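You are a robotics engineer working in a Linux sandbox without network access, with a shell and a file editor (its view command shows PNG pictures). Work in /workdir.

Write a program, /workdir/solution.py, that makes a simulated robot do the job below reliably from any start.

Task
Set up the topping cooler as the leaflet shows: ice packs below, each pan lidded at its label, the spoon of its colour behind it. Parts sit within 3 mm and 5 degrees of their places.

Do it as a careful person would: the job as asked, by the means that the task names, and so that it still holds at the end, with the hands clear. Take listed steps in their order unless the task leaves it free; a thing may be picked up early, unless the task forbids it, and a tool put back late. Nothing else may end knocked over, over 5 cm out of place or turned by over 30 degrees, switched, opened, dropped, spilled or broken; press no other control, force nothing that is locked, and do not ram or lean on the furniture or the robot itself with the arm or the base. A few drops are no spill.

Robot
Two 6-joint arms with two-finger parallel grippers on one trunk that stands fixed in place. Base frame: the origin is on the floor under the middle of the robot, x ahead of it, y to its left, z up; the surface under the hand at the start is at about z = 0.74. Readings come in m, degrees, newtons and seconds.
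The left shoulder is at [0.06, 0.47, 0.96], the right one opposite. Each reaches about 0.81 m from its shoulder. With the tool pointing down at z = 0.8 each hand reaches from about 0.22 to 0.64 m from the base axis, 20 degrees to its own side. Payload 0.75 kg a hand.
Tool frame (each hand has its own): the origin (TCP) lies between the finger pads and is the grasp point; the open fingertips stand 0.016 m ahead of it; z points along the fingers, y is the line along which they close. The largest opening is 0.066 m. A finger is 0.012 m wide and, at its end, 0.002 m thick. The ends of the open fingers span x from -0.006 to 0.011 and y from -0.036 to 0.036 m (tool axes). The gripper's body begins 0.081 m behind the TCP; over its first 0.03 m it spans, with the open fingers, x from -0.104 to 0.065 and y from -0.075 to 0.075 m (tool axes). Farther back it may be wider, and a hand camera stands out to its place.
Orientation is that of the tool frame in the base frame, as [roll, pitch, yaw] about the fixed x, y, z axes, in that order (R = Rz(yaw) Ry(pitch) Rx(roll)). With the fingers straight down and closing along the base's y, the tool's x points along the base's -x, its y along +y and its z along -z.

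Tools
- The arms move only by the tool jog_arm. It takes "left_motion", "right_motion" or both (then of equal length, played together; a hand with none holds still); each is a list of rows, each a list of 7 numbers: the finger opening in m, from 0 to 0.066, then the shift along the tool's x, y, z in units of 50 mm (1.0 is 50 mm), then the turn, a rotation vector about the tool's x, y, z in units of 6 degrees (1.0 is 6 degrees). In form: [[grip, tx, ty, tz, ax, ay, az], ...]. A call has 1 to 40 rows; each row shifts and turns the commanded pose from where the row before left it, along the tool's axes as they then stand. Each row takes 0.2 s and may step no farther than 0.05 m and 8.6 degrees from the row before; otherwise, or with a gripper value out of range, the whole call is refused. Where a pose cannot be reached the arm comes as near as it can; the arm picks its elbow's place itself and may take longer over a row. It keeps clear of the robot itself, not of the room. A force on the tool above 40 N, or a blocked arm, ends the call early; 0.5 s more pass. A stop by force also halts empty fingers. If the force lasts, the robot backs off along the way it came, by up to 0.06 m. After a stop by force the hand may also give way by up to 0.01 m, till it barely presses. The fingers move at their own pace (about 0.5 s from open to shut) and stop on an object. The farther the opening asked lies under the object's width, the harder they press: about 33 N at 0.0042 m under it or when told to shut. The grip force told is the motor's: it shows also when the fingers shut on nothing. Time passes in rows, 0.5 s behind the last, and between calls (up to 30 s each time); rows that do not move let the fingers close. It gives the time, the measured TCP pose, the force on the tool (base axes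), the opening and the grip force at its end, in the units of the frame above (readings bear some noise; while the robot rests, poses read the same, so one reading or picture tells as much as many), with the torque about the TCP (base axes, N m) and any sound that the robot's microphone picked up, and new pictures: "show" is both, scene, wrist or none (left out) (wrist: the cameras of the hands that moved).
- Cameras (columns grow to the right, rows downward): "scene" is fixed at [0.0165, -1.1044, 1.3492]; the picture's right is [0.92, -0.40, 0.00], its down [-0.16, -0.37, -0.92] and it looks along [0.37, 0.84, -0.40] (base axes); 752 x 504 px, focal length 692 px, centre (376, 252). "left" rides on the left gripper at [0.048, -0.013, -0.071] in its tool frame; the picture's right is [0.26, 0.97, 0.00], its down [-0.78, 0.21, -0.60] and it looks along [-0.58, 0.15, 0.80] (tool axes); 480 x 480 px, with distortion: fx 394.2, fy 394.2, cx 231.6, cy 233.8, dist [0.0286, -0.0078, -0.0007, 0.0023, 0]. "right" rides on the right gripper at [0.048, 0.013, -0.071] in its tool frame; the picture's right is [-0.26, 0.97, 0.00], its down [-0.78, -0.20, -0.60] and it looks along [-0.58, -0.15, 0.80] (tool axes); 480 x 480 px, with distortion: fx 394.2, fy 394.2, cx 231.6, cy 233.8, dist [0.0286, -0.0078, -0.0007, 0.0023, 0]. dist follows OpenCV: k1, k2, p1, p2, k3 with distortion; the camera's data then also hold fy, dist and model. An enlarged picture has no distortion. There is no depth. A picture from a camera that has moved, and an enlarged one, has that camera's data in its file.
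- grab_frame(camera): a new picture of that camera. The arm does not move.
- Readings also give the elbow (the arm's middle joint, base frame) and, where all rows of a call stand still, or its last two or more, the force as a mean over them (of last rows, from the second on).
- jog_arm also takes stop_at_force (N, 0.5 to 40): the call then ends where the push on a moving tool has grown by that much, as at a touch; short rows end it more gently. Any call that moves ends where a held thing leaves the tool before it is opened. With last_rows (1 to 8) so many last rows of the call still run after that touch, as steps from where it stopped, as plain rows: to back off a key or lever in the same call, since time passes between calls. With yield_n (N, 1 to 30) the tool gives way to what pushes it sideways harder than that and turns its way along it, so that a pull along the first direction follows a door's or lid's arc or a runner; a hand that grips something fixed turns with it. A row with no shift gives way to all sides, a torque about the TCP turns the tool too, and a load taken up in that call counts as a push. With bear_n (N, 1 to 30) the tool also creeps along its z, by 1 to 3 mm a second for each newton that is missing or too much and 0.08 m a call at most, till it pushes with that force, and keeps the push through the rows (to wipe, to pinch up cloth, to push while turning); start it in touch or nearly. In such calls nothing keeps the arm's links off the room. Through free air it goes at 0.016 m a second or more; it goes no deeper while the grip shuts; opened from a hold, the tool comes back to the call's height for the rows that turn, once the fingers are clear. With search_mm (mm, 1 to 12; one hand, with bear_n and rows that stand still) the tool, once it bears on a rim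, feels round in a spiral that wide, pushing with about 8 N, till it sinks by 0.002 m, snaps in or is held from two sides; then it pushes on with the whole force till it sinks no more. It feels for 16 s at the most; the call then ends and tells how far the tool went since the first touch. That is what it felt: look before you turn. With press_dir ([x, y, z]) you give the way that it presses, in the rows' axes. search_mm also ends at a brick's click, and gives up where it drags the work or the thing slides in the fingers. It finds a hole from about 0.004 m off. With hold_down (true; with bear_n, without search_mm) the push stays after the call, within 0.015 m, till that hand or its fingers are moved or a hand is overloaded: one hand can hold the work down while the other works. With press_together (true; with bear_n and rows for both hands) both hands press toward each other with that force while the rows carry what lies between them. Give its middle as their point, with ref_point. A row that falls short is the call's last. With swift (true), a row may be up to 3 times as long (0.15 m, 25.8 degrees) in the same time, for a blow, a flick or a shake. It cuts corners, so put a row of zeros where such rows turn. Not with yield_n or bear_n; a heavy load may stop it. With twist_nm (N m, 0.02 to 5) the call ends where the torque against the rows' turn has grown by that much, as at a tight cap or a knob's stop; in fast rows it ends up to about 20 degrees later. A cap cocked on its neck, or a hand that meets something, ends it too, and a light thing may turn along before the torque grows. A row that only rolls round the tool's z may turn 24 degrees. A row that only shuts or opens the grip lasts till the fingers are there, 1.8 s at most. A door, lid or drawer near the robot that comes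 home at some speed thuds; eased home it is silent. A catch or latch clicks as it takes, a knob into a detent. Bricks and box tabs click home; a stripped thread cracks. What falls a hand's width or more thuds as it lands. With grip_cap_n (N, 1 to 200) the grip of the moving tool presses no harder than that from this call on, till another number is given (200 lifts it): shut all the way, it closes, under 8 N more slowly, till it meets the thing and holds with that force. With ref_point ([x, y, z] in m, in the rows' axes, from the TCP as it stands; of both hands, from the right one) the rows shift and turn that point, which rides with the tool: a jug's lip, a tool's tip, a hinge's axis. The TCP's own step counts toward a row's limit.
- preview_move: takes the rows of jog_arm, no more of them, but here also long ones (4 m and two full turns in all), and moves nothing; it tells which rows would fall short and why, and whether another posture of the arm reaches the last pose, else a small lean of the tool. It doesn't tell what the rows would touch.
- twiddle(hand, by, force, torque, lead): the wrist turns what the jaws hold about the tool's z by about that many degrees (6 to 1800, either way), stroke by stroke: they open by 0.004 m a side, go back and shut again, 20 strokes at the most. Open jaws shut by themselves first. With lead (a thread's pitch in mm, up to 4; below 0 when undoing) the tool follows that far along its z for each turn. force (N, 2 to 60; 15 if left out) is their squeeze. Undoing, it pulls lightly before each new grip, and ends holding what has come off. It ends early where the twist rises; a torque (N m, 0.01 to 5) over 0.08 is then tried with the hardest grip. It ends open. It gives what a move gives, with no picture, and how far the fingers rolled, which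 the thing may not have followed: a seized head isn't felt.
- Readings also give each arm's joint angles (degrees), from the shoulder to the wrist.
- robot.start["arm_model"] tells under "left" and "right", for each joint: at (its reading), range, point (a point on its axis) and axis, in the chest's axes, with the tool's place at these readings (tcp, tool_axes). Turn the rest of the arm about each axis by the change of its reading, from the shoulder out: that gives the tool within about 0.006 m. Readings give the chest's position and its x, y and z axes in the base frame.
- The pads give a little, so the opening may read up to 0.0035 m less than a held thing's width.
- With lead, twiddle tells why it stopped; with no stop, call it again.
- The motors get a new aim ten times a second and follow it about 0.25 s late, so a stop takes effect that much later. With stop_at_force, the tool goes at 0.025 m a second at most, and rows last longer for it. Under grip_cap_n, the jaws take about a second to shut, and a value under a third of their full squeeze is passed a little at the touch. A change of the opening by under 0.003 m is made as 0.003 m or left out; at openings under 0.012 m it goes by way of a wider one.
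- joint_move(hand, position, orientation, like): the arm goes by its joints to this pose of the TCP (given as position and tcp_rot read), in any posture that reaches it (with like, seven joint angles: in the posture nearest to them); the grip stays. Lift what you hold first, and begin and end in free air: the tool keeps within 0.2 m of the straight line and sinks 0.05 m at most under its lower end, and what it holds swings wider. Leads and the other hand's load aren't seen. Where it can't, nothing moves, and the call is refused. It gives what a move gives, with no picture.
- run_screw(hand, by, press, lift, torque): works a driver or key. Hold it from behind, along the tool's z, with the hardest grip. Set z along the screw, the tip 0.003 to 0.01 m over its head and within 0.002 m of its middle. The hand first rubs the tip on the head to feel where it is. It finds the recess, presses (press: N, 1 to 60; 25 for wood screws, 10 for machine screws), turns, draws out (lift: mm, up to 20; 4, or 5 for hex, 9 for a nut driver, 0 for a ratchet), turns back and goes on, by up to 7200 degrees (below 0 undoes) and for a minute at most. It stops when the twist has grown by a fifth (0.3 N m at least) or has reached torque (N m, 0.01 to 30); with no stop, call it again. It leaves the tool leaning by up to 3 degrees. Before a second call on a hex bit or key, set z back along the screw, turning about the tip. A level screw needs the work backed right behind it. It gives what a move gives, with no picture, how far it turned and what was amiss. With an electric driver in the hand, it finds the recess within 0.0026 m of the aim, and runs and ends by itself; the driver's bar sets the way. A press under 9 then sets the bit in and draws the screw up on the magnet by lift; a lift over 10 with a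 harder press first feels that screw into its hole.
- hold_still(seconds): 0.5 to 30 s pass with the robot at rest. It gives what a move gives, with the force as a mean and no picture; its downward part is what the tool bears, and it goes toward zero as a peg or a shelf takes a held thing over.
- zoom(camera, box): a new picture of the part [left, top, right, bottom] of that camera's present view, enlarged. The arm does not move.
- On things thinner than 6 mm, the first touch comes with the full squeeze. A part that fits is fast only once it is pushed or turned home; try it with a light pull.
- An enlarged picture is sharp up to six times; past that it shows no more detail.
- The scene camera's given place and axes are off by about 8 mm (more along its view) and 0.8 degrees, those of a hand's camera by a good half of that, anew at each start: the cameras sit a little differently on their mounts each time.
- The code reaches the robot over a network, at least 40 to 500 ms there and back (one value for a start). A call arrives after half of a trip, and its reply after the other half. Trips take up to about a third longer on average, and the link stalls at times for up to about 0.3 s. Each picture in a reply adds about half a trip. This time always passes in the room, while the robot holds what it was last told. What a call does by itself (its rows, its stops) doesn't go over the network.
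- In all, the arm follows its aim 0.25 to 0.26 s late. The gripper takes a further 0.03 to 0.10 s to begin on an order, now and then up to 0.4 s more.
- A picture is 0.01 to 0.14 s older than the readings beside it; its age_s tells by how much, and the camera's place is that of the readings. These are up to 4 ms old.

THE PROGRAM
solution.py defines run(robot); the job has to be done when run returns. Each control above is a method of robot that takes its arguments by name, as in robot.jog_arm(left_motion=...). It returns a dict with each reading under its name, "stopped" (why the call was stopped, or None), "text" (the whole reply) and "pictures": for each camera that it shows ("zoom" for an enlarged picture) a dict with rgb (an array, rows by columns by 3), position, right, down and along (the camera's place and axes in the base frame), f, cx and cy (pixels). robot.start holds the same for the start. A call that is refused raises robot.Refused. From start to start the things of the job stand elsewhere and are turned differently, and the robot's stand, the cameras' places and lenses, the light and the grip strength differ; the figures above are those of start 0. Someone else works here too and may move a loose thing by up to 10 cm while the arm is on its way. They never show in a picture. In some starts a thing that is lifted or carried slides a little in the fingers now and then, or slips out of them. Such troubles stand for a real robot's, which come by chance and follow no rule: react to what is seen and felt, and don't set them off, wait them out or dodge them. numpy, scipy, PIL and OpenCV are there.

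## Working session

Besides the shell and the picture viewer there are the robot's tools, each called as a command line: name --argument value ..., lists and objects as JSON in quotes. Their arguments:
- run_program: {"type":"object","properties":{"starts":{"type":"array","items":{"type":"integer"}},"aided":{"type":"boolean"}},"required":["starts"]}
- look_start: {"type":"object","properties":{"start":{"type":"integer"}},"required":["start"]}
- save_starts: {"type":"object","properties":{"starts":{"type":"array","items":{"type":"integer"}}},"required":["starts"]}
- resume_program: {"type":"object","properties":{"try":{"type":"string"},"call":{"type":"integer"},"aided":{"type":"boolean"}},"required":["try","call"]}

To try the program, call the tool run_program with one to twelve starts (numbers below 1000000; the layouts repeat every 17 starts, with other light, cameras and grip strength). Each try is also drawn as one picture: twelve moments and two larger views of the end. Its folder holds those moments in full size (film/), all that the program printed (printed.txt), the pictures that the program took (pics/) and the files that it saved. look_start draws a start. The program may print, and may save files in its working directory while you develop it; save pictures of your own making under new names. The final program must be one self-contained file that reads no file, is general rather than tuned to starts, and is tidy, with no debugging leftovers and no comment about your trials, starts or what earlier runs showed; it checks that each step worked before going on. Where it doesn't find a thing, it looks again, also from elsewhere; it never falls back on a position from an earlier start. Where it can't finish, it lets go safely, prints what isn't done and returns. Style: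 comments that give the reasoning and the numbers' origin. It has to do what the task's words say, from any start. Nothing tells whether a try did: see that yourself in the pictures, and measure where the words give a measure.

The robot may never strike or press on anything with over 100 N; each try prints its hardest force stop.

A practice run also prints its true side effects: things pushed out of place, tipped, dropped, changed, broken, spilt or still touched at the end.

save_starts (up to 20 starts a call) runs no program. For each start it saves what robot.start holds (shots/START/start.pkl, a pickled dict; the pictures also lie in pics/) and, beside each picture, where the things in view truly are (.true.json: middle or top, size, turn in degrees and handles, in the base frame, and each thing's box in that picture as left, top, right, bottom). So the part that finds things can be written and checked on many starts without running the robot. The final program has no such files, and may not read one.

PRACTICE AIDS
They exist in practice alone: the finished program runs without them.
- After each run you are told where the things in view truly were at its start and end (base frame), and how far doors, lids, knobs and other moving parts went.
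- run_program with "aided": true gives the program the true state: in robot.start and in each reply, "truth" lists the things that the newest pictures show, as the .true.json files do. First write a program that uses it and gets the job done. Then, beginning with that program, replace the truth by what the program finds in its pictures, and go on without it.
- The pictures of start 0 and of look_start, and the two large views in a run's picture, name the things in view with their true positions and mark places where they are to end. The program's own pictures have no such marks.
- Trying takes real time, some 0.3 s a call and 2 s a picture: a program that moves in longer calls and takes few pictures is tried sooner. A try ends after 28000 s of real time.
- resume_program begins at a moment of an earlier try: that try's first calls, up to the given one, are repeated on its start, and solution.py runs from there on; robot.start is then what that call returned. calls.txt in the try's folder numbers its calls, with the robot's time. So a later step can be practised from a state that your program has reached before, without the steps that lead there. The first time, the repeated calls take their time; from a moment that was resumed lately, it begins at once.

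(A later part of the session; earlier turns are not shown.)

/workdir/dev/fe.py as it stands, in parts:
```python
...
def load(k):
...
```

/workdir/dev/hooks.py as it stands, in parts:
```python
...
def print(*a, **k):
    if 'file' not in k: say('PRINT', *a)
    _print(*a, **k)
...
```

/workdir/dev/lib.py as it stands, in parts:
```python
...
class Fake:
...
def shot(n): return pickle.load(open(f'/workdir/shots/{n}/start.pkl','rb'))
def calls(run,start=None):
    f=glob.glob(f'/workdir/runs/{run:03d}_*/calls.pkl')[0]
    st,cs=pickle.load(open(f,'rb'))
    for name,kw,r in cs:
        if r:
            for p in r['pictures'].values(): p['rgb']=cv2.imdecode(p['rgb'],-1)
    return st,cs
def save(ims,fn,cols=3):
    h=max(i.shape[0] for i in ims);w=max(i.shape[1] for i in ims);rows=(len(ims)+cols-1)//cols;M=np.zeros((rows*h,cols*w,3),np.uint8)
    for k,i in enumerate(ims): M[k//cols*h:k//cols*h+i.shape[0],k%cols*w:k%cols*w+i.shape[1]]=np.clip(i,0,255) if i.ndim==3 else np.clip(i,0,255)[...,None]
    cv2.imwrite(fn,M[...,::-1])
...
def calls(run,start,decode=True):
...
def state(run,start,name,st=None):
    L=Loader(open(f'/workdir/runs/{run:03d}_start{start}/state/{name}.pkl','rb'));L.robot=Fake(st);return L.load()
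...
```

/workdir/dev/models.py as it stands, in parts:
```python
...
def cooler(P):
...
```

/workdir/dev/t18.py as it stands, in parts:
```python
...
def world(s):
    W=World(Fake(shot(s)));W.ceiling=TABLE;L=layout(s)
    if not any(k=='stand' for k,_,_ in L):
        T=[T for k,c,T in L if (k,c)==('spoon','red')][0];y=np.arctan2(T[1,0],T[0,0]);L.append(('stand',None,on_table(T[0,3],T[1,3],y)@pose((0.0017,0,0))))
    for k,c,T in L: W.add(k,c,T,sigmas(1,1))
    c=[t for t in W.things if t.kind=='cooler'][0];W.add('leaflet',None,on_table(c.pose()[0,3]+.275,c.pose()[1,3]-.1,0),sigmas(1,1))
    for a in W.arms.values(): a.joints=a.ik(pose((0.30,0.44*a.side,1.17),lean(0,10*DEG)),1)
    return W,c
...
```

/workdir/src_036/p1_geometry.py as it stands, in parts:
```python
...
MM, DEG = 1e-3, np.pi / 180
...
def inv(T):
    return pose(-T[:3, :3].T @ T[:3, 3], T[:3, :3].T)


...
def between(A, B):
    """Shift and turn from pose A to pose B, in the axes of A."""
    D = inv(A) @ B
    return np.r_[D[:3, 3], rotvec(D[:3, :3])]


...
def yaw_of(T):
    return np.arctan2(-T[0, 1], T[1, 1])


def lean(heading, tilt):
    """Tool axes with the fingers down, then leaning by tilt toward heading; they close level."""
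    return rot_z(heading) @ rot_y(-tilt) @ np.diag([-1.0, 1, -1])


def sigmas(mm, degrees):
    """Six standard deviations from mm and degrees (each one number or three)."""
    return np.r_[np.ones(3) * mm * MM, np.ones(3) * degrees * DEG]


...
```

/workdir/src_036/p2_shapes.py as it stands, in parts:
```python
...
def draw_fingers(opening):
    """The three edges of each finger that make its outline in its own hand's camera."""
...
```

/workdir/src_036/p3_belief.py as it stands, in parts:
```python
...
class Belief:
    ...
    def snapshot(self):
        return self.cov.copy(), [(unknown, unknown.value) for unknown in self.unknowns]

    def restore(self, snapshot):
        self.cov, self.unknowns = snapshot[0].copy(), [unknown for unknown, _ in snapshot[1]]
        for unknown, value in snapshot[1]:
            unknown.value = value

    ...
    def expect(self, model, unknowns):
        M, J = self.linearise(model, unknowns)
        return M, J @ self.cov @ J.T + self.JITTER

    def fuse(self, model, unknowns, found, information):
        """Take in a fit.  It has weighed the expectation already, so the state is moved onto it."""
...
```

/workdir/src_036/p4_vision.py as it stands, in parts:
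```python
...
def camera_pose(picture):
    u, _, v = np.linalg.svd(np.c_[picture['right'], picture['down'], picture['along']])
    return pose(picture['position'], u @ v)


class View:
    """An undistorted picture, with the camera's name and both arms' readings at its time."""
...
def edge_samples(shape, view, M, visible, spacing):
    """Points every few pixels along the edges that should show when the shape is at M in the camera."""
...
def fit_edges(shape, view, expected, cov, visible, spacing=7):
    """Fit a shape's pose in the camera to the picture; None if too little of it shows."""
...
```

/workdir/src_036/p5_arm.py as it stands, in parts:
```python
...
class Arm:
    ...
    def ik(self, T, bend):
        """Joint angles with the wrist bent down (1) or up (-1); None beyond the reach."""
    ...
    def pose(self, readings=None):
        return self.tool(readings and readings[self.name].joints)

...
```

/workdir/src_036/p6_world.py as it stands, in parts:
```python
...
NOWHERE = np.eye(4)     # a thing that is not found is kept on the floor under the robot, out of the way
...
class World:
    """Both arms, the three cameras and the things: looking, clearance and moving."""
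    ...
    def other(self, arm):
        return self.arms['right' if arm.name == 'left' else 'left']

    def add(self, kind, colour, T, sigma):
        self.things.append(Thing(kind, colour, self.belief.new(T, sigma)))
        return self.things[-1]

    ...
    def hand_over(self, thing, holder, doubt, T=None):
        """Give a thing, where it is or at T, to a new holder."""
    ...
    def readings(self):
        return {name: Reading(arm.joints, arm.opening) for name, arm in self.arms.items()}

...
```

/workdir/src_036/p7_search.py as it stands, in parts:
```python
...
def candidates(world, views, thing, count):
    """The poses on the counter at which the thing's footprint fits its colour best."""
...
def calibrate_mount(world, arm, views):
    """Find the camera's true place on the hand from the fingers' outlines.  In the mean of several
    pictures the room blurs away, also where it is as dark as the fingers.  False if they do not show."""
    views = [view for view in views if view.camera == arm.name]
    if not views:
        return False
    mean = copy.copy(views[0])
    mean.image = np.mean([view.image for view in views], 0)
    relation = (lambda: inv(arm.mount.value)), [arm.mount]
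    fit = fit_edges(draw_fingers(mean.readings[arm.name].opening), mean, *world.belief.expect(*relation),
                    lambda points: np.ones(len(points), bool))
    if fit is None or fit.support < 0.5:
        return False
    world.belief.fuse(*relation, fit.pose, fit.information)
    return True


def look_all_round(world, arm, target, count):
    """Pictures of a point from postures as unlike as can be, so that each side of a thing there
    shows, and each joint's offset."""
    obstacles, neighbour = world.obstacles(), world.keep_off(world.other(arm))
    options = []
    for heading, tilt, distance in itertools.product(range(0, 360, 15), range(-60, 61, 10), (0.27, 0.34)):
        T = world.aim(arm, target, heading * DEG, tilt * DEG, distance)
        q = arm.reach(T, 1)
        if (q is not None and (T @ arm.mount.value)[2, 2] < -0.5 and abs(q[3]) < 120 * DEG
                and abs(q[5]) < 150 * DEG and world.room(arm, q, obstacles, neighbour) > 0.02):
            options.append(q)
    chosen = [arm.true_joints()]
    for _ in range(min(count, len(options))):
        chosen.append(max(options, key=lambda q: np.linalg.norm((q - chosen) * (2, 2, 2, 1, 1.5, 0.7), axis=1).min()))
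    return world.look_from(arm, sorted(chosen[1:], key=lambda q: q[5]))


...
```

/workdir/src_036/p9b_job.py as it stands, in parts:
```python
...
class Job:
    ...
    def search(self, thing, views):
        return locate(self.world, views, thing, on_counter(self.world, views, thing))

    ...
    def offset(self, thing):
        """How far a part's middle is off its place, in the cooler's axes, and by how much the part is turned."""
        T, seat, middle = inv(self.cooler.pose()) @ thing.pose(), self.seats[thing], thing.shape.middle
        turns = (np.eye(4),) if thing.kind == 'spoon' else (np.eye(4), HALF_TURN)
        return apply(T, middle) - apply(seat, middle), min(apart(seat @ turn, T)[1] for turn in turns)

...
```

View /workdir/dev/m101.png

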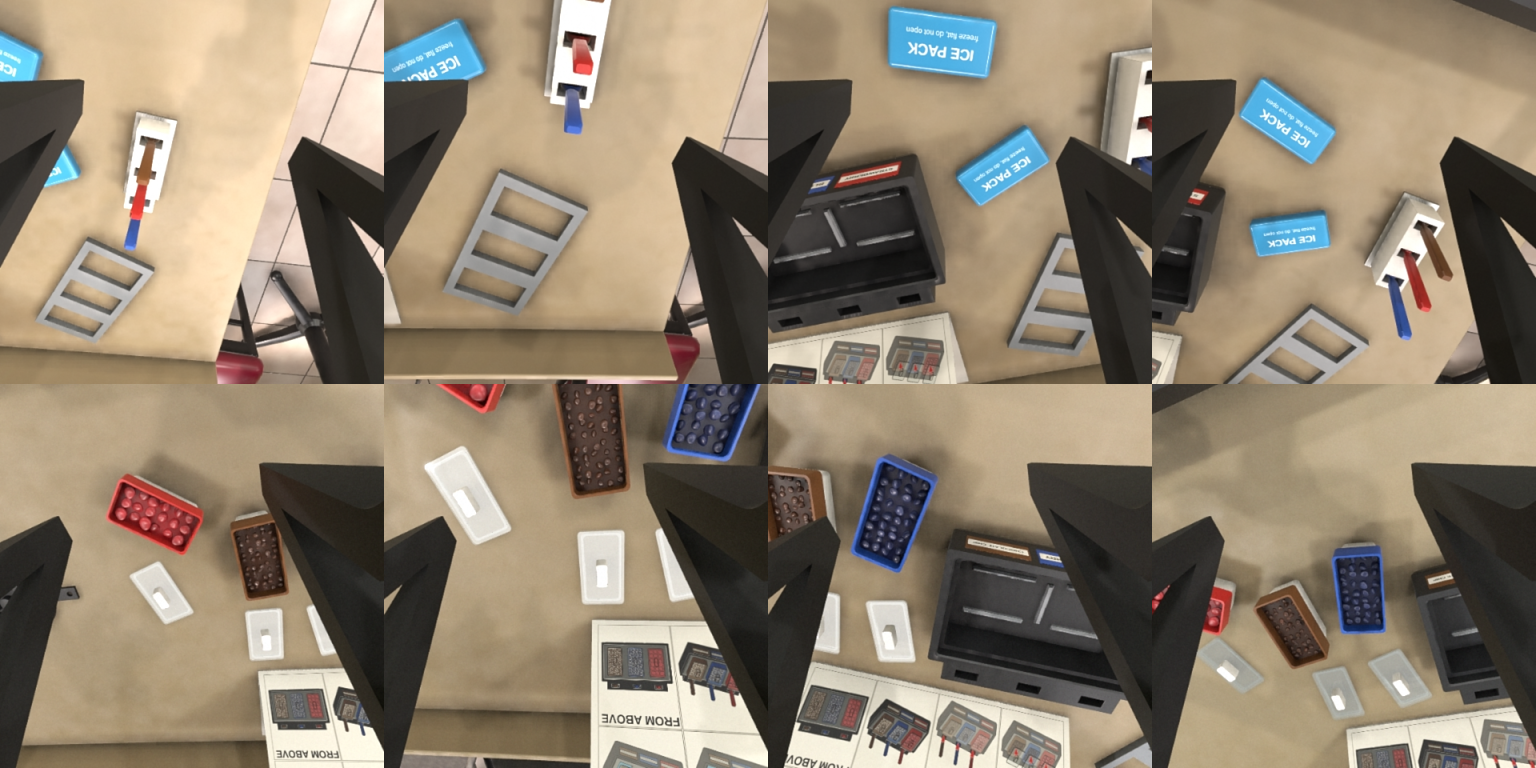

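```bash
cd /workdir; sed -n 1,135p src/p6_world.py; ls shots | tr '\n' ' '; ls dev/e*.py | tr '\n' ' '
```

```text
# ---------------------------------------------------------------------------- the robot in its room

# The share of a thing's edges that has to be borne out; chance gives about 0.15, a true fit over 0.4.
SUPPORT = {'cooler': 0.3, 'leaflet': 0.25, 'frame': 0.35, 'stand': 0.35, 'lid': 0.3, 'ice pack': 0.27,
           'pan': 0.28, 'spoon': 0.3}
# The same over all views from close by.  It is stricter for lids and pans, whose rims are so alike.
PROOF = {'cooler': 0.25, 'frame': 0.38, 'stand': 0.45, 'lid': 0.48, 'ice pack': 0.3, 'pan': 0.45, 'spoon': 0.38}
NOWHERE = np.eye(4)     # a thing that is not found is kept on the floor under the robot, out of the way


class Thing:
    """A thing whose pose is estimated relative to its holder: an arm, another thing, or none."""

    def __init__(self, kind, colour, estimate):
        self.kind, self.colour, self.estimate = kind, colour, estimate
        self.shape, self.rank, self.holder = SHAPES[kind], list(SHAPES).index(kind), None
        self.name = f'{colour} {kind}' if colour else kind
        self.taken_from, self.proof = NOWHERE, PROOF.get(kind)

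    def pose(self, readings=None):
        return self.holder.pose(readings) @ self.estimate.value if self.holder else self.estimate.value

    def unknowns(self):
        return [self.estimate] + (self.holder.unknowns() if self.holder else [])

    def in_hand(self):
        return isinstance(self.holder, Arm)

    def found(self):
        return self.pose()[2, 3] > TABLE / 2


class World:
    """Both arms, the three cameras and the things: looking, clearance and moving."""

    # The arms' pedestals, and the space between them that the robot keeps its hands out of.
    FIXED = np.array([[[-0.08, y - 0.1, 0.7], [0.17, y + 0.1, 0.9]] for y in (-0.47, 0.47)]
                     + [[[-0.2, -0.8, 0.7], [0.195, 0.8, 0.85]]])

    # While a thing is not found, all under this height counts as taken: a pan on top of the lids.
    CEILING = TABLE + 0.17

    def __init__(self, robot):
        self.robot, self.belief = robot, Belief()
        self.arms = {name: Arm(robot, self.belief, name) for name in ('left', 'right')}
        self.scene = self.belief.new(camera_pose(robot.start['pictures']['scene']), sigmas(np.array([8, 8, 14]), 0.8))
        self.things = []
        self.counter_colour = dict.fromkeys(('scene', 'left', 'right'), np.log([170.0, 155, 130]))
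        self.ceiling = self.CEILING

    def other(self, arm):
        return self.arms['right' if arm.name == 'left' else 'left']

    def add(self, kind, colour, T, sigma):
        self.things.append(Thing(kind, colour, self.belief.new(T, sigma)))
        return self.things[-1]

    def all(self, kind):
        return [thing for thing in self.things if thing.kind == kind]

    def hand_over(self, thing, holder, doubt, T=None):
        """Give a thing, where it is or at T, to a new holder."""
        T = thing.pose() if T is None else T
        if thing.in_hand():
            thing.holder.load = None
        elif isinstance(holder, Arm):
            thing.taken_from = T
        thing.holder, thing.estimate.value = holder, inv(holder.pose()) @ T if holder else T
        if thing.in_hand():
            holder.load = thing
        self.belief.forget(thing.estimate, doubt)

    # ---- looking

    def readings(self):
        return {name: Reading(arm.joints, arm.opening) for name, arm in self.arms.items()}

    def camera(self, name, readings=None):
        if name == 'scene':
            return self.scene.value
        arm = self.arms[name]
        return arm.pose(readings) @ arm.mount.value

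    def picture(self, camera, centre=None, width=None):
        """A new picture; with centre and width, of that part of the room, enlarged."""
        lens = self.robot.start['pictures'][camera]
        full, reply = np.array(lens['rgb'].shape[1::-1]), None
        if centre is not None:
            p = apply(inv(self.camera(camera)), centre)
            half = full / 2 * max(lens['f'] * width / max(p[2], 0.02) / full[1], 1 / 6)
            if half[1] < 0.42 * full[1]:
                middle = np.clip(p[:2] / p[2] * lens['f'] + (lens['cx'], lens['cy']), half, full - half)
                reply = self.robot.zoom(camera=camera, box=[int(v) for v in (*(middle - half), *(middle + half))])
        picture = reply['pictures']['zoom'] if reply else self.robot.grab_frame(camera=camera)['pictures'][camera]
        if camera in self.arms:
            self.arms[camera].note_picture(picture)
        return View(picture, camera, self.readings())

    def robot_depth(self, view):
        """For each pixel, how far away the robot's own body blocks the view."""
        if view.depth is not None:
            return view.depth
        back = inv(self.camera(view.camera, view.readings))
        depth = np.full(view.size[::-1], 9.0, np.float32)
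        for name, arm in self.arms.items():
            joints, opening = view.readings[name]
            if name == view.camera:     # the rest lies behind it
                blocks = [apply(arm.tool(joints), b) for b in arm.hand_blocks(opening)[:8]]
            else:
                blocks = arm.blocks(arm.true_joints(joints), opening)
                blocks.append(corners(*self.FIXED[int(arm.side > 0)]))
            for block in blocks:
                points = apply(back, block).reshape(8, 3)
                if points[:, 2].min() < 0.01 < points[:, 2].max():
                    points = apply(back, skin(block, 10 * MM))
                points = points[points[:, 2] > 0.01]
                if len(points) > 2:
                    hull = cv2.convexHull(np.clip(view.project(points), -9000, 9000).astype(np.int32))
                    layer = np.full_like(depth, 9.0)
                    cv2.fillConvexPoly(layer, hull, float(points[:, 2].min()))
                    np.minimum(depth, layer, out=depth)
        view.depth = cv2.erode(depth, np.ones((13, 13), np.uint8))
        return view.depth

    def visibility(self, view, thing=None):
        """A test for points (in the camera's axes): are they clear of the robot and the other things?"""
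        depth, camera = self.robot_depth(view), self.camera(view.camera, view.readings)
        # An edge right beside a part that was put in or on later would be mistaken for that part's.
        others = [(t.shape.boxes, inv(t.pose(view.readings)) @ camera, 2.5 if thing and t.rank > thing.rank else 0.3)
                  for t in self.things if t is not thing and t.kind != 'leaflet']

        def visible(points):
            pixel = np.clip(view.project(points), 0, view.size - 1).astype(int)
            free = depth[pixel[:, 1], pixel[:, 0]] > points[:, 2]
            # Things rest on each other, so a sight line starts 3 mm in front of its point.
0 1 10 11 12 13 14 15 16 2 3 4 5 6 7 8 9 dev/e1.py dev/e10.py dev/e11.py dev/e12.py dev/e13.py dev/e14.py dev/e15.py dev/e2.py dev/e3.py dev/e4.py dev/e5.py dev/e6.py dev/e7.py dev/e8.py dev/e9.py 
```

save_starts --starts '[101]'

```text
shots/101: start.pkl, pics/000_scene.true.json, pics/000_right.true.json, pics/000_left.true.json
```

```bash
cd /workdir; sed -n 110,218p src/p5_arm.py; cat > dev/r101.py <<'E'
import lib
from lib import *
def pic(run,n,cam):
    p=json.load(open(f'/workdir/runs/{run}/pics/{n:03d}_{cam}.json'));p['rgb']=cv2.imread(f'/workdir/runs/{run}/pics/{n:03d}_{cam}.png')[...,::-1].copy();return p
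J=Job(Fake(shot(101)));W=J.world
J.cooler=cooler=W.add('cooler',None,NOWHERE,sigmas(1,1));blank=W.belief.snapshot()
fs=sorted(glob.glob('/workdir/runs/036_start101/pics/*_[lr]*.png'))[2:]
_fe=lib.fit_edges
for a in range(3):
    W.belief.restore(blank);views=[]
    for f in fs[8*a:8*a+8]:
        n,cam=os.path.basename(f)[:-4].split('_');p=pic('036_start101',int(n),cam);arm=W.arms[cam]
        arm.joints=arm.ik(camera_pose(p)@inv(arm.given_mount),1)
        o=W.other(arm);o.joints=o.ik(pose((0.35,0.6*o.side,1.05),lean(0,0)),1)
        views.append(View(p,cam,W.readings()))
    def fe(*a,**k):
        f=_fe(*a,**k);print('   fit',a[1].camera,f and (f.count,round(f.support,2)));return f
    lib.fit_edges=fe
    print(a,[calibrate_mount(W,arm,views) for arm in W.arms.values()])
    for name in W.arms:
        vs=[v for v in views if v.camera==name]
        print(name,[(T[:2,3],round(yaw_of(T)/DEG)) for T in candidates(W,vs,cooler,4)])
        print(name,J.search(cooler,vs),cooler.pose()[:3,3]);W.hand_over(cooler,None,sigmas(1,1),NOWHERE)
E
cd dev; python3 r101.py 2>&1 | cut -c1-200 | head -80
```

```text
            margin = np.r_[np.clip((4 * MM - points[:, 2]) * 0.05, 0, 5 * MM), np.full(len(self.FORE_SKIN), 5 * MM)]
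            self.skins[key] = points, margin
        points, margin = self.skins[key]
        _, fore, tool = self.frames(q)
        return np.r_[apply(tool, points), apply(fore, self.FORE_SKIN)], margin

    # ---- readings

    def read_pose(self, reply):
        R = Rotation.from_euler('xyz', reply[self.name + '_tcp_rot'], degrees=True).as_matrix()
        return pose(reply[self.name + '_position'], R)

    def note(self, reply):
        mirror = np.array([-self.side, 1, 1, -self.side, 1, -self.side])
        rough = np.array(reply[self.name + '_joint angles'])[[0, 1, 3, 4, 5, 6]] * mirror * DEG
        joints = self.refined(self.read_pose(reply), rough) + self.fix
        if self.joints is not None:
            self.unsettle(np.exp(-np.linalg.norm(joints - self.joints) / (40 * DEG)))
        self.joints, self.opening = joints, reply[self.name + '_gripper_width']

    def note_picture(self, picture):
        """A picture's pose differs from the readings by a fraction of a mm.  Things are measured
        from the pictures, so the readings are brought in line with the latest."""
        joints = self.refined(camera_pose(picture) @ inv(self.given_mount), self.joints)
        self.fix = np.clip(self.fix + joints - self.joints, -0.3 * DEG, 0.3 * DEG)
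        self.joints = joints

    def refined(self, T, rough):
        """The joint readings come in steps of 0.1 degree, a mm at the tool; the pose is finer."""
        fine = self.ik(T, np.sign(rough[4]))
        return fine if fine is not None and np.abs(fine - rough).max() < 2.5 * DEG else rough

    def unsettle(self, keep):
        self.sway.value = self.sway.value * keep
        self.belief.forget(self.sway, self.SWAY * np.sqrt(1 - keep ** 2), keep=keep)

    def true_joints(self, read=None):
        return (self.joints if read is None else read) + self.offset.value + self.sway.value

    def tool(self, read=None):
        return self.fk(self.true_joints(read))

    def pose(self, readings=None):
        return self.tool(readings and readings[self.name].joints)

    def unknowns(self):
        return [self.offset, self.sway]

    def bend(self):
        return 1 if self.true_joints()[4] >= 0 else -1

    # ---- control

    def lag(self, q):
        """How far each joint's command must lead the joint.

        A joint sticks within a band that widens and sinks with the weight it carries, so the
        lead depends on the way it turns.  What this misses is learnt as bias.
        """
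        _, fore, tool = self.frames(q)
        out = rot_z(q[0])[:, 0]
        elbow, wrist = (fore[:3, 3] - self.shoulder) @ out, self.wrist(tool) @ out
        hand = 0.063 * tool[:3, 2] @ out
        weight = np.array([0, 0.75 * elbow + 1.05 * wrist + hand, 1.05 * (wrist - elbow) + hand, 0, 0, 0])   # kg m
        band = np.array([0.27, 0, 0, 0.17, 0.12, 0.4]) + np.array([0, 1.17, 1.3, 0, 0, 0]) * np.abs(weight)
        return (self.sense * band - 1.88 * weight) * DEG + self.bias

    def rows_to(self, aim):
        """Rows from the present command to a new one, within a row's limits of 0.05 m and 8.6 degrees."""
        step = between(self.command, aim)
        n = int(max(np.linalg.norm(step[:3]) / 0.045, np.linalg.norm(step[3:]) / (8 * DEG))) + 1
        self.command = aim
        return [[self.order, *(rot(step[3:] * k / n).T @ step[:3] / n / 0.05), *(step[3:] / n / (6 * DEG))]
                for k in range(n)]

    def rows_along(self, path):
        error, turning_point, rows = self.offset.value + self.sway.value, self.true_joints(), []
        for q in path:
            turned = np.abs(q - turning_point) > self.FINE
            self.sense = np.where(turned, np.sign(q - turning_point), self.sense)
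            turning_point = np.where(turned, q, turning_point)
            rows += self.rows_to(self.fk(q - error + self.lag(q)))
        return rows

    def learn(self, goal, gain):
        """Correct the lead by a share of what is missing at the goal."""
        missing = np.clip(goal - self.true_joints(), -1.5 * DEG, 1.5 * DEG)
        self.bias = np.clip(self.bias + gain * missing, -3 * DEG, 3 * DEG)

    def marks(self):
        """The points, in tool axes, whose places count: the load's corners, else the fingertips."""
        if self.load:
            return apply(self.load.estimate.value, self.load.shape.corners)
        return np.array([[0, -self.opening / 2, 16 * MM], [0, self.opening / 2, 16 * MM]])

    def miss(self, T, q):
        """For each mark, the way from posture q to the tool pose T.  Height counts half, as the
        parts' play is sideways."""
        return (apply(T, self.marks()) - apply(self.fk(q), self.marks())) * (1, 1, 0.5)

    def corrected(self, T):
        """The posture that brings the marks to T with little turning.  Each turn brings new scatter,
        so one that moves the marks by under 20 mm a radian is not worth making."""
        q = self.true_joints()
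        miss = self.miss(T, q)
        J = np.array([(miss - self.miss(T, q + d)).ravel() / 1e-5 for d in np.eye(6) * 1e-5])
        return q + np.linalg.solve(J @ J.T + len(miss) * 0.02 ** 2 * np.eye(6), J @ miss.ravel())


   fit left (89, 0.93)
   fit right (89, 0.46)
0 [True, False]
left [(array([ 0.589, -0.027]), 0), (array([0.58 , 0.018]), 25)]
   fit left None
   fit left None
   fit left (318, 0.68)
   fit left (83, 0.63)
   fit left (83, 0.65)
   fit left None
   fit left None
   fit left (318, 0.68)
   fit left (89, 0.17)
   fit left (53, 0.19)
left True [ 0.552 -0.026  0.74 ]
right [(array([ 0.553, -0.03 ]), -5), (array([ 0.55 , -0.075]), -40)]
   fit right None
   fit right (88, 0.11)
   fit right (359, 0.61)
   fit right (119, 0.67)
   fit right (133, 0.65)
   fit right (18, 0.01)
   fit right None
   fit right (110, 0.08)
   fit right (353, 0.09)
   fit right (193, 0.12)
   fit right (217, 0.08)
   fit right (95, 0.11)
right True [ 0.548 -0.051  0.74 ]
   fit left (89, 0.93)
   fit right (87, 0.47)
1 [True, False]
left []
left False [0. 0. 0.]
right []
right False [0. 0. 0.]
   fit left (89, 0.91)
   fit right (88, 0.45)
2 [True, False]
left [(array([ 0.583, -0.027]), 0), (array([ 0.574, -0.072]), 15), (array([0.577, 0.018]), 20), (array([ 0.619, -0.057]), 0)]
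   fit left (35, 0.27)
   fit left None
   fit left (444, 0.66)
   fit left (232, 0.74)
   fit left (232, 0.74)
   fit left (13, 0.78)
   fit left None
   fit left None
   fit left (433, 0.36)
   fit left (105, 0.41)
   fit left (254, 0.29)
   fit left (53, 0.24)
   fit left None
   fit left (443, 0.66)
   fit left (232, 0.74)
   fit left (215, 0.48)
   fit left None
   fit left (14, 0.15)
   fit left None
   fit left (444, 0.66)
   fit left (225, 0.34)
   fit left (232, 0.74)
   fit left None
left True [ 0.551 -0.027  0.74 ]
right [(array([ 0.547, -0.033]), -5), (array([0.55 , 0.012]), -5), (array([ 0.541, -0.078]), -5)]
   fit right (73, 0.15)
   fit right (64, 0.26)
   fit right (486, 0.58)
   fit right (259, 0.69)
   fit right (260, 0.7)
   fit right (64, 0.27)
   fit right (25, 0.38)
   fit right None
   fit right (185, 0.08)
   fit right (329, 0.36)
   fit right (252, 0.66)
   fit right (474, 0.59)
   fit right (63, 0.28)
   fit right (203, 0.12)
   fit right (159, 0.14)
```

```bash
cd /workdir; grep -n -A32 "def finger_point" src/p2_shapes.py; cat > dev/r101b.py <<'E'
import lib
from lib import *
def pic(run,n,cam):
    p=json.load(open(f'/workdir/runs/{run}/pics/{n:03d}_{cam}.json'));p['rgb']=cv2.imread(f'/workdir/runs/{run}/pics/{n:03d}_{cam}.png')[...,::-1].copy();return p
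J=Job(Fake(shot(101)));W=J.world
fs=sorted(glob.glob('/workdir/runs/036_start101/pics/*_[lr]*.png'))[2:10];ims=[]
for cam,arm in W.arms.items():
    views=[View(pic('036_start101',int(os.path.basename(f)[:3]),cam),cam,W.readings()) for f in fs if cam in f]
    mean=copy.copy(views[0]);mean.image=np.mean([v.image for v in views],0)
    relation = (lambda: inv(arm.mount.value)), [arm.mount]
    sh=draw_fingers(arm.opening);E,cov=W.belief.expect(*relation);allv=lambda p:np.ones(len(p),bool)
    im=np.clip(mean.image*1.3,0,255).astype(np.uint8);im=cv2.resize(im,None,fx=2,fy=2)
    for k,col in ((1,(0,255,0)),(4,(255,0,255))):
        f=fit_edges(sh,mean,E,cov*k,allv);print(cam,arm.opening,k,f.support,between(arm.given_mount,inv(f.pose))/sigmas(1,1))
        for u in edge_samples(sh,mean,f.pose,allv,7).pixel: cv2.circle(im,tuple((u*2+.5).round().astype(int)),2 if k==1 else 1,col,-1)
    ims.append(im)
save(ims,'m101.png',2)
E
cd dev; python3 r101b.py
```

```text
197:def finger_point(side, opening, depth, across, outer):
198-    """A point (mm, tool axes) on a long edge of a finger, depth mm behind its tip.
199-
200-    The tips stand 16 mm ahead of the TCP.  The tapers are those of the fingers' outlines in the
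201-    hand cameras.
202-    """
203-    width = 4.9 + depth * (0.228 if outer else 0.337)
204-    thickness = 2.55 + 0.365 * min(depth, 52) if outer else 0.089 * depth
205-    return np.array([2.25 + across * width, side * (opening / MM / 2 + 0.17 + thickness), 16 - depth])
206-
207-
208-def draw_fingers(opening):
209-    """The three edges of each finger that make its outline in its own hand's camera."""
210-    s = Shape()
211-    for side in (-1, 1):
212-        def at(*where):
213-            return finger_point(side, opening, *where)
214-        facing = (1, 0, -1)
215-        s.edge(at(2, -1, False), at(45, -1, False), facing, (0, -side, 0), 'mark', tint=DARK)
216-        s.edge(at(2, 1, True), at(28, 1, True), facing, (1, side, 1), 'mark', tint=DARK)
217-        s.edge(at(0, -0.8, False), at(0, 0.8, False), facing, (0, -side, 1), 'mark', tint=DARK)
218-    return s.done()
219-
220-
221-# In the order in which they rest on each other.
222-SHAPES = {'leaflet': draw_leaflet(), 'stand': draw_stand(), 'cooler': draw_cooler(), 'ice pack': draw_ice(),
223-          'frame': draw_frame(), 'pan': draw_pan(), 'lid': draw_lid(), 'spoon': draw_spoon()}
224-
225-
left 0.0659 1 0.9325507469272665 [-2.366  4.439  2.009 -0.407  0.008 -0.064]
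left 0.0659 4 0.9334770894505195 [-2.51   4.084  2.022 -0.643  0.08  -0.094]
right 0.0659 1 0.4624285924514584 [ 6.137  3.54   2.624 -0.162  0.265  0.066]
right 0.0659 4 0.9226282870808143 [ 7.184 10.851 -5.031 -0.539  0.203  0.133]
```

View /workdir/dev/m101.png

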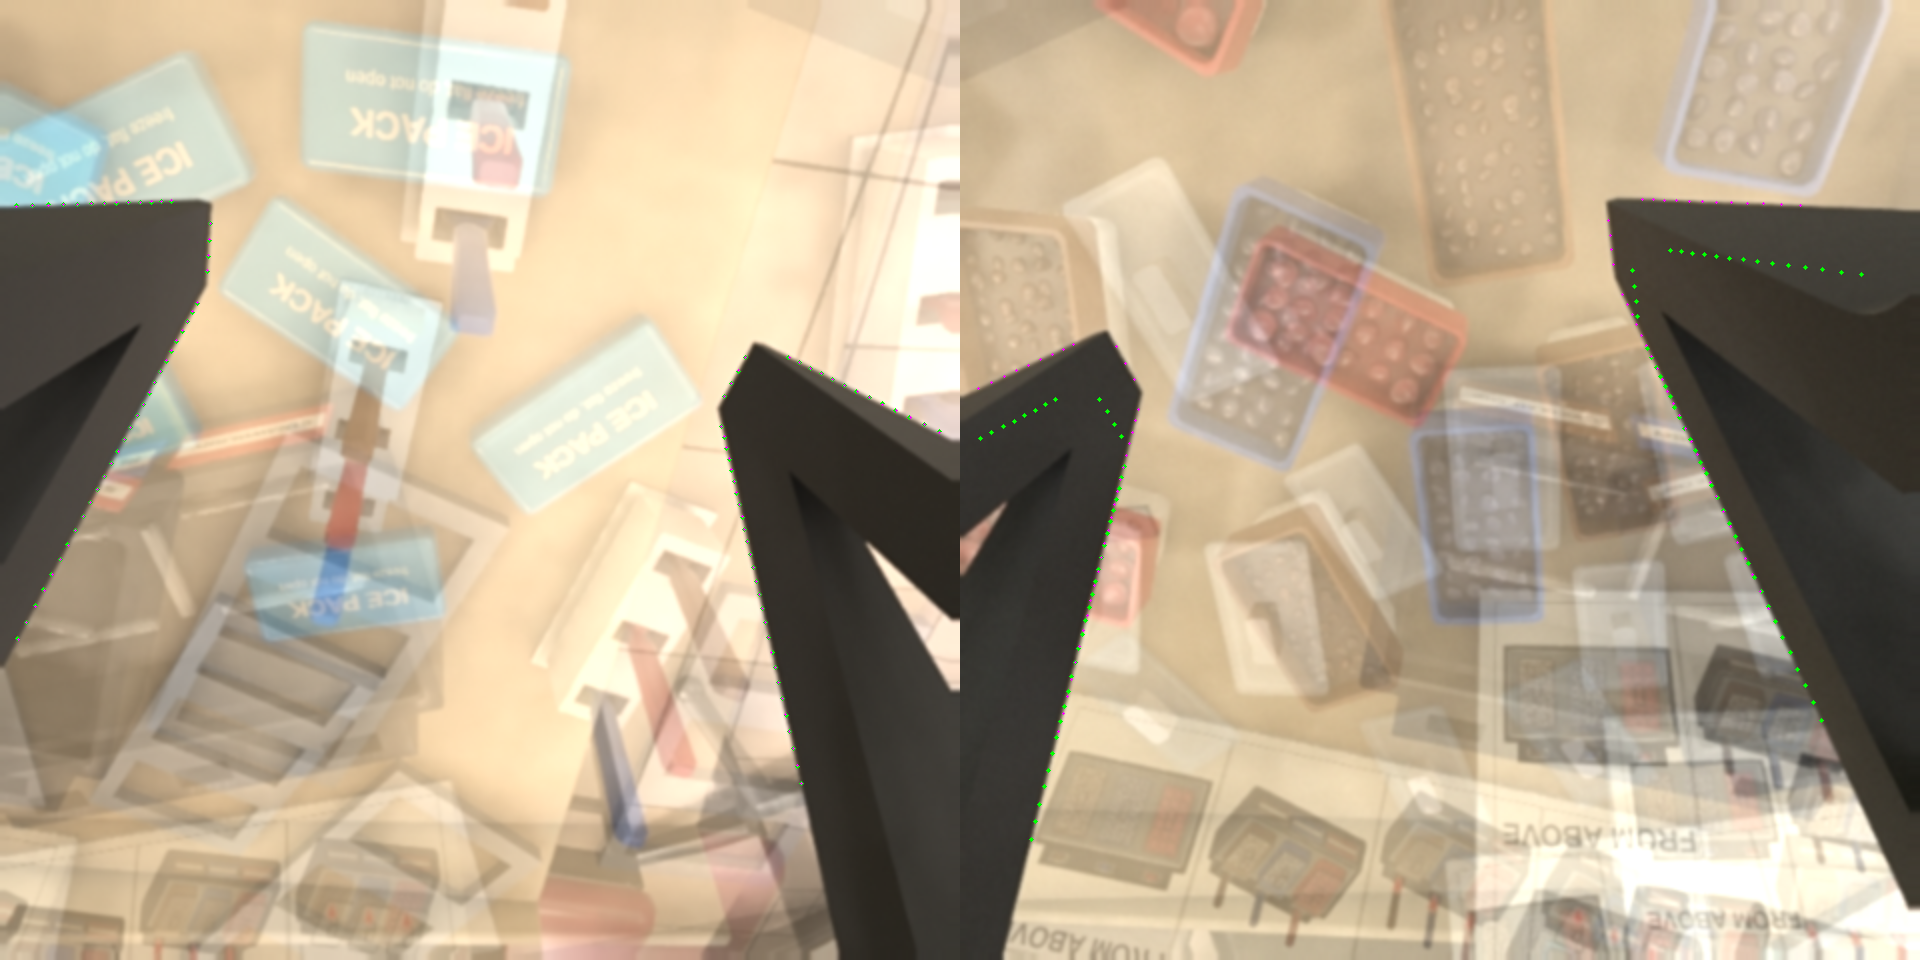

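save_starts --starts '[200,201,202,203,204,205,206,207,208,209,210,211,212,213,214,215,216,217,218,219]'

```text
shots/200: start.pkl, pics/000_scene.true.json, pics/000_right.true.json, pics/000_left.true.json
shots/201: start.pkl, pics/000_scene.true.json, pics/000_right.true.json, pics/000_left.true.json
shots/202: start.pkl, pics/000_scene.true.json, pics/000_right.true.json, pics/000_left.true.json
shots/203: start.pkl, pics/000_scene.true.json, pics/000_right.true.json, pics/000_left.true.json
shots/204: start.pkl, pics/000_scene.true.json, pics/000_right.true.json, pics/000_left.true.json
shots/205: start.pkl, pics/000_scene.true.json, pics/000_right.true.json, pics/000_left.true.json
shots/206: start.pkl, pics/000_scene.true.json, pics/000_right.true.json, pics/000_left.true.json
shots/207: start.pkl, pics/000_scene.true.json, pics/000_right.true.json, pics/000_left.true.json
shots/208: start.pkl, pics/000_scene.true.json, pics/000_right.true.json, pics/000_left.true.json
shots/209: start.pkl, pics/000_scene.true.json, pics/000_right.true.json, pics/000_left.true.json
shots/210: start.pkl, pics/000_scene.true.json, pics/000_right.true.json, pics/000_left.true.json
shots/211: start.pkl, pics/000_scene.true.json, pics/000_right.true.json, pics/000_left.true.json
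shots/212: start.pkl, pics/000_scene.true.json, pics/000_right.true.json, pics/000_left.true.json
shots/213: start.pkl, pics/000_scene.true.json, pics/000_right.true.json, pics/000_left.true.json
shots/214: start.pkl, pics/000_scene.true.json, pics/000_right.true.json, pics/000_left.true.json
shots/215: start.pkl, pics/000_scene.true.json, pics/000_right.true.json, pics/000_left.true.json
shots/216: start.pkl, pics/000_scene.true.json, pics/000_right.true.json, pics/000_left.true.json
shots/217: start.pkl, pics/000_scene.true.json, pics/000_right.true.json, pics/000_left.true.json
shots/218: start.pkl, pics/000_scene.true.json, pics/000_right.true.json, pics/000_left.true.json
shots/219: start.pkl, pics/000_scene.true.json, pics/000_right.true.json, pics/000_left.true.json
```

save_starts --starts '[220,221,222,223,224,225,226,227,228,229,230,231,232,233,234,235,236,237,238,239]'

```text
shots/220: start.pkl, pics/000_scene.true.json, pics/000_right.true.json, pics/000_left.true.json
shots/221: start.pkl, pics/000_scene.true.json, pics/000_right.true.json, pics/000_left.true.json
shots/222: start.pkl, pics/000_scene.true.json, pics/000_right.true.json, pics/000_left.true.json
shots/223: start.pkl, pics/000_scene.true.json, pics/000_right.true.json, pics/000_left.true.json
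shots/224: start.pkl, pics/000_scene.true.json, pics/000_right.true.json, pics/000_left.true.json
shots/225: start.pkl, pics/000_scene.true.json, pics/000_right.true.json, pics/000_left.true.json
shots/226: start.pkl, pics/000_scene.true.json, pics/000_right.true.json, pics/000_left.true.json
shots/227: start.pkl, pics/000_scene.true.json, pics/000_right.true.json, pics/000_left.true.json
shots/228: start.pkl, pics/000_scene.true.json, pics/000_right.true.json, pics/000_left.true.json
shots/229: start.pkl, pics/000_scene.true.json, pics/000_right.true.json, pics/000_left.true.json
shots/230: start.pkl, pics/000_scene.true.json, pics/000_right.true.json, pics/000_left.true.json
shots/231: start.pkl, pics/000_scene.true.json, pics/000_right.true.json, pics/000_left.true.json
shots/232: start.pkl, pics/000_scene.true.json, pics/000_right.true.json, pics/000_left.true.json
shots/233: start.pkl, pics/000_scene.true.json, pics/000_right.true.json, pics/000_left.true.json
shots/234: start.pkl, pics/000_scene.true.json, pics/000_right.true.json, pics/000_left.true.json
shots/235: start.pkl, pics/000_scene.true.json, pics/000_right.true.json, pics/000_left.true.json
shots/236: start.pkl, pics/000_scene.true.json, pics/000_right.true.json, pics/000_left.true.json
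shots/237: start.pkl, pics/000_scene.true.json, pics/000_right.true.json, pics/000_left.true.json
shots/238: start.pkl, pics/000_scene.true.json, pics/000_right.true.json, pics/000_left.true.json
shots/239: start.pkl, pics/000_scene.true.json, pics/000_right.true.json, pics/000_left.true.json
```

```bash
cd /workdir; cat > dev/mounts.py <<'E'
import lib
from lib import *
rows=[]
for n in sorted(int(os.path.basename(d)) for d in glob.glob('/workdir/shots/*')):
    S=shot(n);W=World(Fake(S))
    for cam,arm in W.arms.items():
        v=View(S['pictures'][cam],cam,W.readings());relation=(lambda: inv(arm.mount.value)), [arm.mount]
        sh=draw_fingers(arm.opening);E,cov=W.belief.expect(*relation);allv=lambda p:np.ones(len(p),bool)
        fs=[fit_edges(sh,v,E,cov*k,allv) for k in (1,2.25,4,9)]
        b=max(fs,key=lambda f:f.support if f else 0)
        # refit from the best with a tight rotation prior
        d=between(arm.given_mount,inv(b.pose))/sigmas(1,1)
        rows.append((n,cam=='left',*[f.support if f else 0 for f in fs],*d))
R=np.array(rows);np.save('mounts.npy',R)
good=R[R[:,2:6].max(1)>0.7]
print(len(R),len(good),'sd',good[:,6:].std(0),'mean',good[:,6:].mean(0),'max',abs(good[:,6:]).max(0))
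print('misses per scale',(good[:,2:6]<good[:,2:6].max(1)[:,None]-0.1).sum(0))
print(R[(R[:,2:6].min(1)<R[:,2:6].max(1)-0.1)|(R[:,2:6].max(1)<0.7)].round(2))
E
cd dev; python3 mounts.py 2>&1 | cut -c1-160 | head -60
```

```text
116 104 sd [2.545 2.728 4.913 0.236 0.211 0.276] mean [-0.148  0.877 -0.063 -0.132 -0.026  0.002] max [ 7.243 10.828 13.967  0.702  0.604  0.855]
misses per scale [0 0 0 0]
[[  1.     1.     0.62   0.63   0.63   0.63   0.52  -1.49   1.19   0.09   0.13  -0.71]
 [  2.     1.     0.58   0.58   0.58   0.66   5.07  -0.47   4.77  -0.22  -1.55   1.01]
 [ 15.     1.     0.68   0.68   0.68   0.69  -1.23  -1.09  -2.97  -0.32   0.02   0.18]
 [202.     1.     0.69   0.69   0.69   0.69   2.49   2.59   0.23  -0.14   0.07  -0.08]
 [203.     1.     0.69   0.69   0.69   0.69   3.35   1.87  -5.95  -0.14   0.34  -0.52]
 [213.     1.     0.67   0.67   0.67   0.67  -1.33  -3.95   7.08  -0.31   0.03   0.41]
 [225.     1.     0.67   0.66   0.67   0.67  -2.73  -3.1   -1.08   0.09  -0.06  -0.36]
 [226.     0.     0.69   0.7    0.7    0.69   2.87   1.01   2.84  -0.08   0.09   0.24]
 [234.     1.     0.69   0.69   0.69   0.69   0.42   1.63  -4.96  -0.     0.39  -0.19]
 [234.     0.     0.68   0.68   0.68   0.7    6.54   5.07   4.65   0.75  -0.09   1.3 ]
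 [236.     1.     0.64   0.64   0.64   0.65   2.11  -2.36  10.96  -0.04   0.06   0.07]
 [238.     0.     0.7    0.7    0.7    0.7   -5.59  -1.63  -4.6    0.17  -0.21   0.19]]
```

```bash
cd /workdir; cat src/p3_belief.py; sed -n 135,175p src/p6_world.py; cat > dev/scenes.py <<'E'
import lib
from lib import *
rows=[]
for n in sorted(int(os.path.basename(d)) for d in glob.glob('/workdir/shots/*')):
    S=shot(n);W=World(Fake(S));tr=json.load(open(f'/workdir/shots/{n}/pics/000_scene.true.json'))
    if n==0: print(str(tr)[:700])
    break
E
cd dev; python3 scenes.py
```

```text
# ---------------------------------------------------------------------------- estimation

class Unknown:
    """Six estimated numbers: a pose (corrected in its own axes) or six joint angles."""

    def __init__(self, value, index):
        self.value, self.index = value, index

    def plus(self, d):
        return self.value + d if self.value.ndim == 1 else self.value @ twist(d)


class Belief:
    """A Kalman filter over the arms' errors, the cameras' mounts and the things' poses."""

    # What is left of a picture's pose when all else is right: the readings' own unsteadiness.
    JITTER = np.diag(sigmas(0.12, 0.04) ** 2)

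    def __init__(self):
        self.cov, self.unknowns = np.zeros((0, 0)), []

    def new(self, value, sigma):
        unknown = Unknown(value, np.arange(6) + len(self.cov))
        self.cov = block_diag(self.cov, np.diag(np.square(sigma)))
        self.unknowns.append(unknown)
        return unknown

    def forget(self, unknown, sigma, about=np.eye(4), keep=0.0):
        """Let an unknown change by sigma, keeping that share of what is known of it.

        For a pose, sigma holds in the axes and about the origin of the frame 'about'.
        """
        R, p = about[:3, :3], about[:3, 3]
        A = np.block([[R, np.cross(p, R.T).T], [np.zeros((3, 3)), R]])
        self.cov[unknown.index] *= keep
        self.cov[:, unknown.index] *= keep
        self.cov[np.ix_(unknown.index, unknown.index)] += A @ np.diag(np.square(sigma)) @ A.T

    def snapshot(self):
        return self.cov.copy(), [(unknown, unknown.value) for unknown in self.unknowns]

    def restore(self, snapshot):
        self.cov, self.unknowns = snapshot[0].copy(), [unknown for unknown, _ in snapshot[1]]
        for unknown, value in snapshot[1]:
            unknown.value = value

    def linearise(self, model, unknowns):
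        """The pose that model() gives, and how it changes with everything estimated."""
        M, J = model(), np.zeros((6, len(self.cov)))
        back = inv(M)
        for unknown in unknowns:
            saved = unknown.value
            for column, d in zip(unknown.index, np.eye(6) * 1e-5):
                unknown.value = unknown.plus(d)
                D = back @ model()
                J[:, column] = np.array([*D[:3, 3], D[2, 1], D[0, 2], D[1, 0]]) / 1e-5
                unknown.value = saved
        return M, J

    def expect(self, model, unknowns):
        M, J = self.linearise(model, unknowns)
        return M, J @ self.cov @ J.T + self.JITTER

    def fuse(self, model, unknowns, found, information):
        """Take in a fit.  It has weighed the expectation already, so the state is moved onto it."""
        saved = [u.value for u in self.unknowns]
        step = np.zeros(len(self.cov))
        for _ in range(3):
            M, J = self.linearise(model, unknowns)
            PJ = self.cov @ J.T
            C = J @ PJ + self.JITTER
            step = PJ @ np.linalg.solve(C, between(M, found) + J @ step)
            for unknown, value in zip(self.unknowns, saved):
                unknown.value = value
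                unknown.value = unknown.plus(step[unknown.index])
        self.cov -= PJ @ np.linalg.solve(np.eye(6) + information @ C, information) @ PJ.T
        self.cov = (self.cov + self.cov.T) / 2


            # Things rest on each other, so a sight line starts 3 mm in front of its point.
            start = points - unit(points) * 3 * MM
            for boxes, T, grow in others:
                free &= ~behind_boxes(apply(T, start), T[:3, 3], boxes, grow * MM)
            return free
        return visible

    def relation(self, view, thing):
        """The thing's pose in the camera as a function, and the unknowns it depends on."""
        arm = self.arms.get(view.camera)
        unknowns = thing.unknowns() + ([arm.offset, arm.sway, arm.mount] if arm else [self.scene])
        return (lambda: inv(self.camera(view.camera, view.readings)) @ thing.pose(view.readings),
                list(dict.fromkeys(unknowns)))

    def take_in(self, view, thing, fit):
        self.belief.fuse(*self.relation(view, thing), fit.pose, fit.information)

    def fit(self, view, thing, learn=False):
        """Fit a thing where it is expected; with learn, a fit that holds goes into the estimate."""
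        expected, cov = self.belief.expect(*self.relation(view, thing))
        visible = self.visibility(view, thing)
        fit = fit_edges(thing.shape, view, expected, cov, visible)
        if fit is None and thing.in_hand() and thing.holder.name == view.camera:
            # Of a spoon between the fingers only the end may show.
            fit = fit_edges(thing.shape, view, expected, cov, visible, spacing=3.5)
        if learn and fit and fit.support > SUPPORT[thing.kind]:
            self.take_in(view, thing, fit)
        return fit

    # ---- clearance

    def obstacles(self, ignore=(), extra=()):
        """(shape, inverse pose) of the things that stand about; extra adds (shape, pose) pairs."""
        standing = [(t.shape, t.pose()) for t in self.things if not t.in_hand() and t not in ignore]
        return [(shape, inv(T)) for shape, T in [*standing, *extra]]

    def distances(self, points, obstacles, limit=0.04, floor=True):
        """Each point's distance from the obstacles and (with floor) the counter, up to the limit."""
        gap = np.minimum(points[:, 2] - (self.ceiling if floor else 0), limit)
        for shape, back in obstacles:
            local = points @ back[:3, :3].T + back[:3, 3]
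{'time_s': 0.0, 'things': [{'name': 'ice pack', 'centre': [0.413, 0.289, 0.75], 'size': [0.105, 0.054, 0.02], 'yaw': -115.0, 'tilt': 0, 'foot_top_z': [0.74, 0.76], 'box': [268, 223, 299, 248]}, {'name': 'ice pack', 'centre': [0.524, 0.303, 0.75], 'size': [0.105, 0.054, 0.02], 'yaw': -101.0, 'tilt': 0, 'foot_top_z': [0.74, 0.76], 'box': [314, 214, 336, 220]}, {'name': 'pan frame', 'centre': [0.727, 0.374, 0.746], 'size': [0.24, 0.13, 0.012], 'yaw': -99.0, 'tilt': 0, 'foot_top_z': [0.74, 0.752], 'box': [358, 188, 434, 225]}, {'name': 'strawberry pan', 'centre': [0.412, -0.36, 0.77], 'size': [0.058, 0.11, 0.06], 'yaw': -116.0, 'tilt': 0, 'foot_top_z': [0.74, 0.8], 'box': [375, 351, 454, 407]}, 
```

```bash
cd /workdir; python3 - <<'E'
p='src/p7_search.py';s=open(p).read()
old=s[s.index("    fit = fit_edges(draw_fingers(mean.readings"):s.index("def look_all_round")]
new='''    expected, cov = world.belief.expect(*relation)
    # If the camera sits unusually far off, only the long edges match till the search is made wider.
    fits = [fit_edges(draw_fingers(mean.readings[arm.name].opening), mean, expected, cov * wider ** 2,
                      lambda points: np.ones(len(points), bool)) for wider in (1, 1.5, 2, 3)]
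    needed = max([0.55] + [fit.support - 0.1 for fit in fits if fit])
    fit = next((fit for fit in fits if fit and fit.support > needed), None)
    if fit:
        world.belief.fuse(*relation, fit.pose, fit.information)
    return fit is not None


'''
s=s.replace(old,new);open(p,'w').write(s)
E
cd dev; python3 r101.py 2>&1 | grep -v "fit " | cut -c1-100 | grep -E "^[012]"; grep -n -A14 "^def state" lib.py; cat > pop.py <<'E'
import lib
from lib import *
rows=[];seen=set()
for d in sorted(glob.glob('/workdir/runs/0[23]*_start*'),reverse=True):
    run,start=os.path.basename(d).split('_start');fs=sorted(glob.glob(d+'/state/leg*.pkl'))
    if start in seen or not fs or int(run)<22: continue
    try:
        st=pickle.load(open(d+'/calls.pkl','rb'));J=state(int(run),int(start),os.path.basename(fs[-1])[:-4],st)
    except Exception as e: continue
    seen.add(start);W=J.world
    rows.append([int(run),int(start),*between(camera_pose(st['pictures']['scene']),W.scene.value)/sigmas(1,1),*[x for a in W.arms.values() for x in a.offset.value/DEG]])
R=np.array(rows);print(len(R));print('scene sd',R[:,2:8].std(0),'max',abs(R[:,2:8]).max(0))
O=R[:,8:].reshape(-1,6);print('offset sd',O.std(0),'mean',O.mean(0),'max',abs(O).max(0));print(R[:,:2].astype(int).tolist())
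E
python3 pop.py
```

```text
0 [True, True]
1 [True, True]
2 [True, True]
89:def state(run,start,name,st=None):
90-    L=Loader(open(f'/workdir/runs/{run:03d}_start{start}/state/{name}.pkl','rb'));L.robot=Fake(st);return L.load()
91-def commands(st,cs):
92-    """per jog call: (n, arm, command joints per row, joints after, reply)"""
93-    W=World(Fake(st));cmd={n:a.command.copy() for n,a in W.arms.items()};out=[]
94-    for k,(name,kw,r) in enumerate(cs):
95-        if not r: continue
96-        if 'left_position' in r:
97-            for a in W.arms.values(): a.note(r)
98-        if name=='joint_move': cmd[kw['hand']]=pose(kw['position'],Rotation.from_euler('xyz',kw['orientation'],degrees=True).as_matrix())
99-        if name=='jog_arm':
100-            for n,a in W.arms.items():
101-                if n+'_motion' in kw:
102-                    qs=[]
103-                    for row in kw[n+'_motion']:Traceback (most recent call last):
  File "/workdir/dev/pop.py", line 11, in <module>
    rows.append([int(run),int(start),*between(camera_pose(st['pictures']['scene']),W.scene.value)/sigmas(1,1),*[x for a in W.arms.values() for x in a.offset.value/DEG]])
                                                          ~~~~~~~~~~~~~~^^^^^^^^^
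KeyError: 'scene'
```

```bash
cd /workdir/dev; sed -i "s/if start in seen or not fs or int(run)<22: continue/if start in seen or not fs or int(run)<22 or not os.path.exists(d+'\/state\/'+os.path.basename(fs[0])) or int(os.path.basename(fs[0])[3:7])>140: continue/; s/    seen.add(start);W=J.world/    if 'scene' not in st['pictures']: continue\n    seen.add(start);W=J.world/" pop.py; python3 pop.py
```

```text
35
scene sd [11.632  5.317 10.545  0.526  0.705  0.448] max [28.471 12.09  27.258  1.646  1.839  1.049]
offset sd [1.032 0.206 0.228 2.43  1.759 2.086] mean [ 0.018 -0.119 -0.051  0.335  0.003  0.442] max [2.114 0.551 0.661 6.5   4.243 5.552]
[[35, 46], [35, 43], [35, 42], [35, 40], [35, 38], [35, 36], [34, 35], [34, 34], [34, 28], [34, 27], [34, 24], [34, 20], [27, 26], [27, 25], [27, 23], [27, 19], [27, 18], [27, 17], [26, 5], [26, 4], [26, 16], [26, 15], [26, 14], [26, 12], [25, 7], [25, 3], [25, 13], [25, 11], [24, 9], [24, 8], [24, 6], [24, 10], [23, 2], [23, 1], [23, 0]]
```

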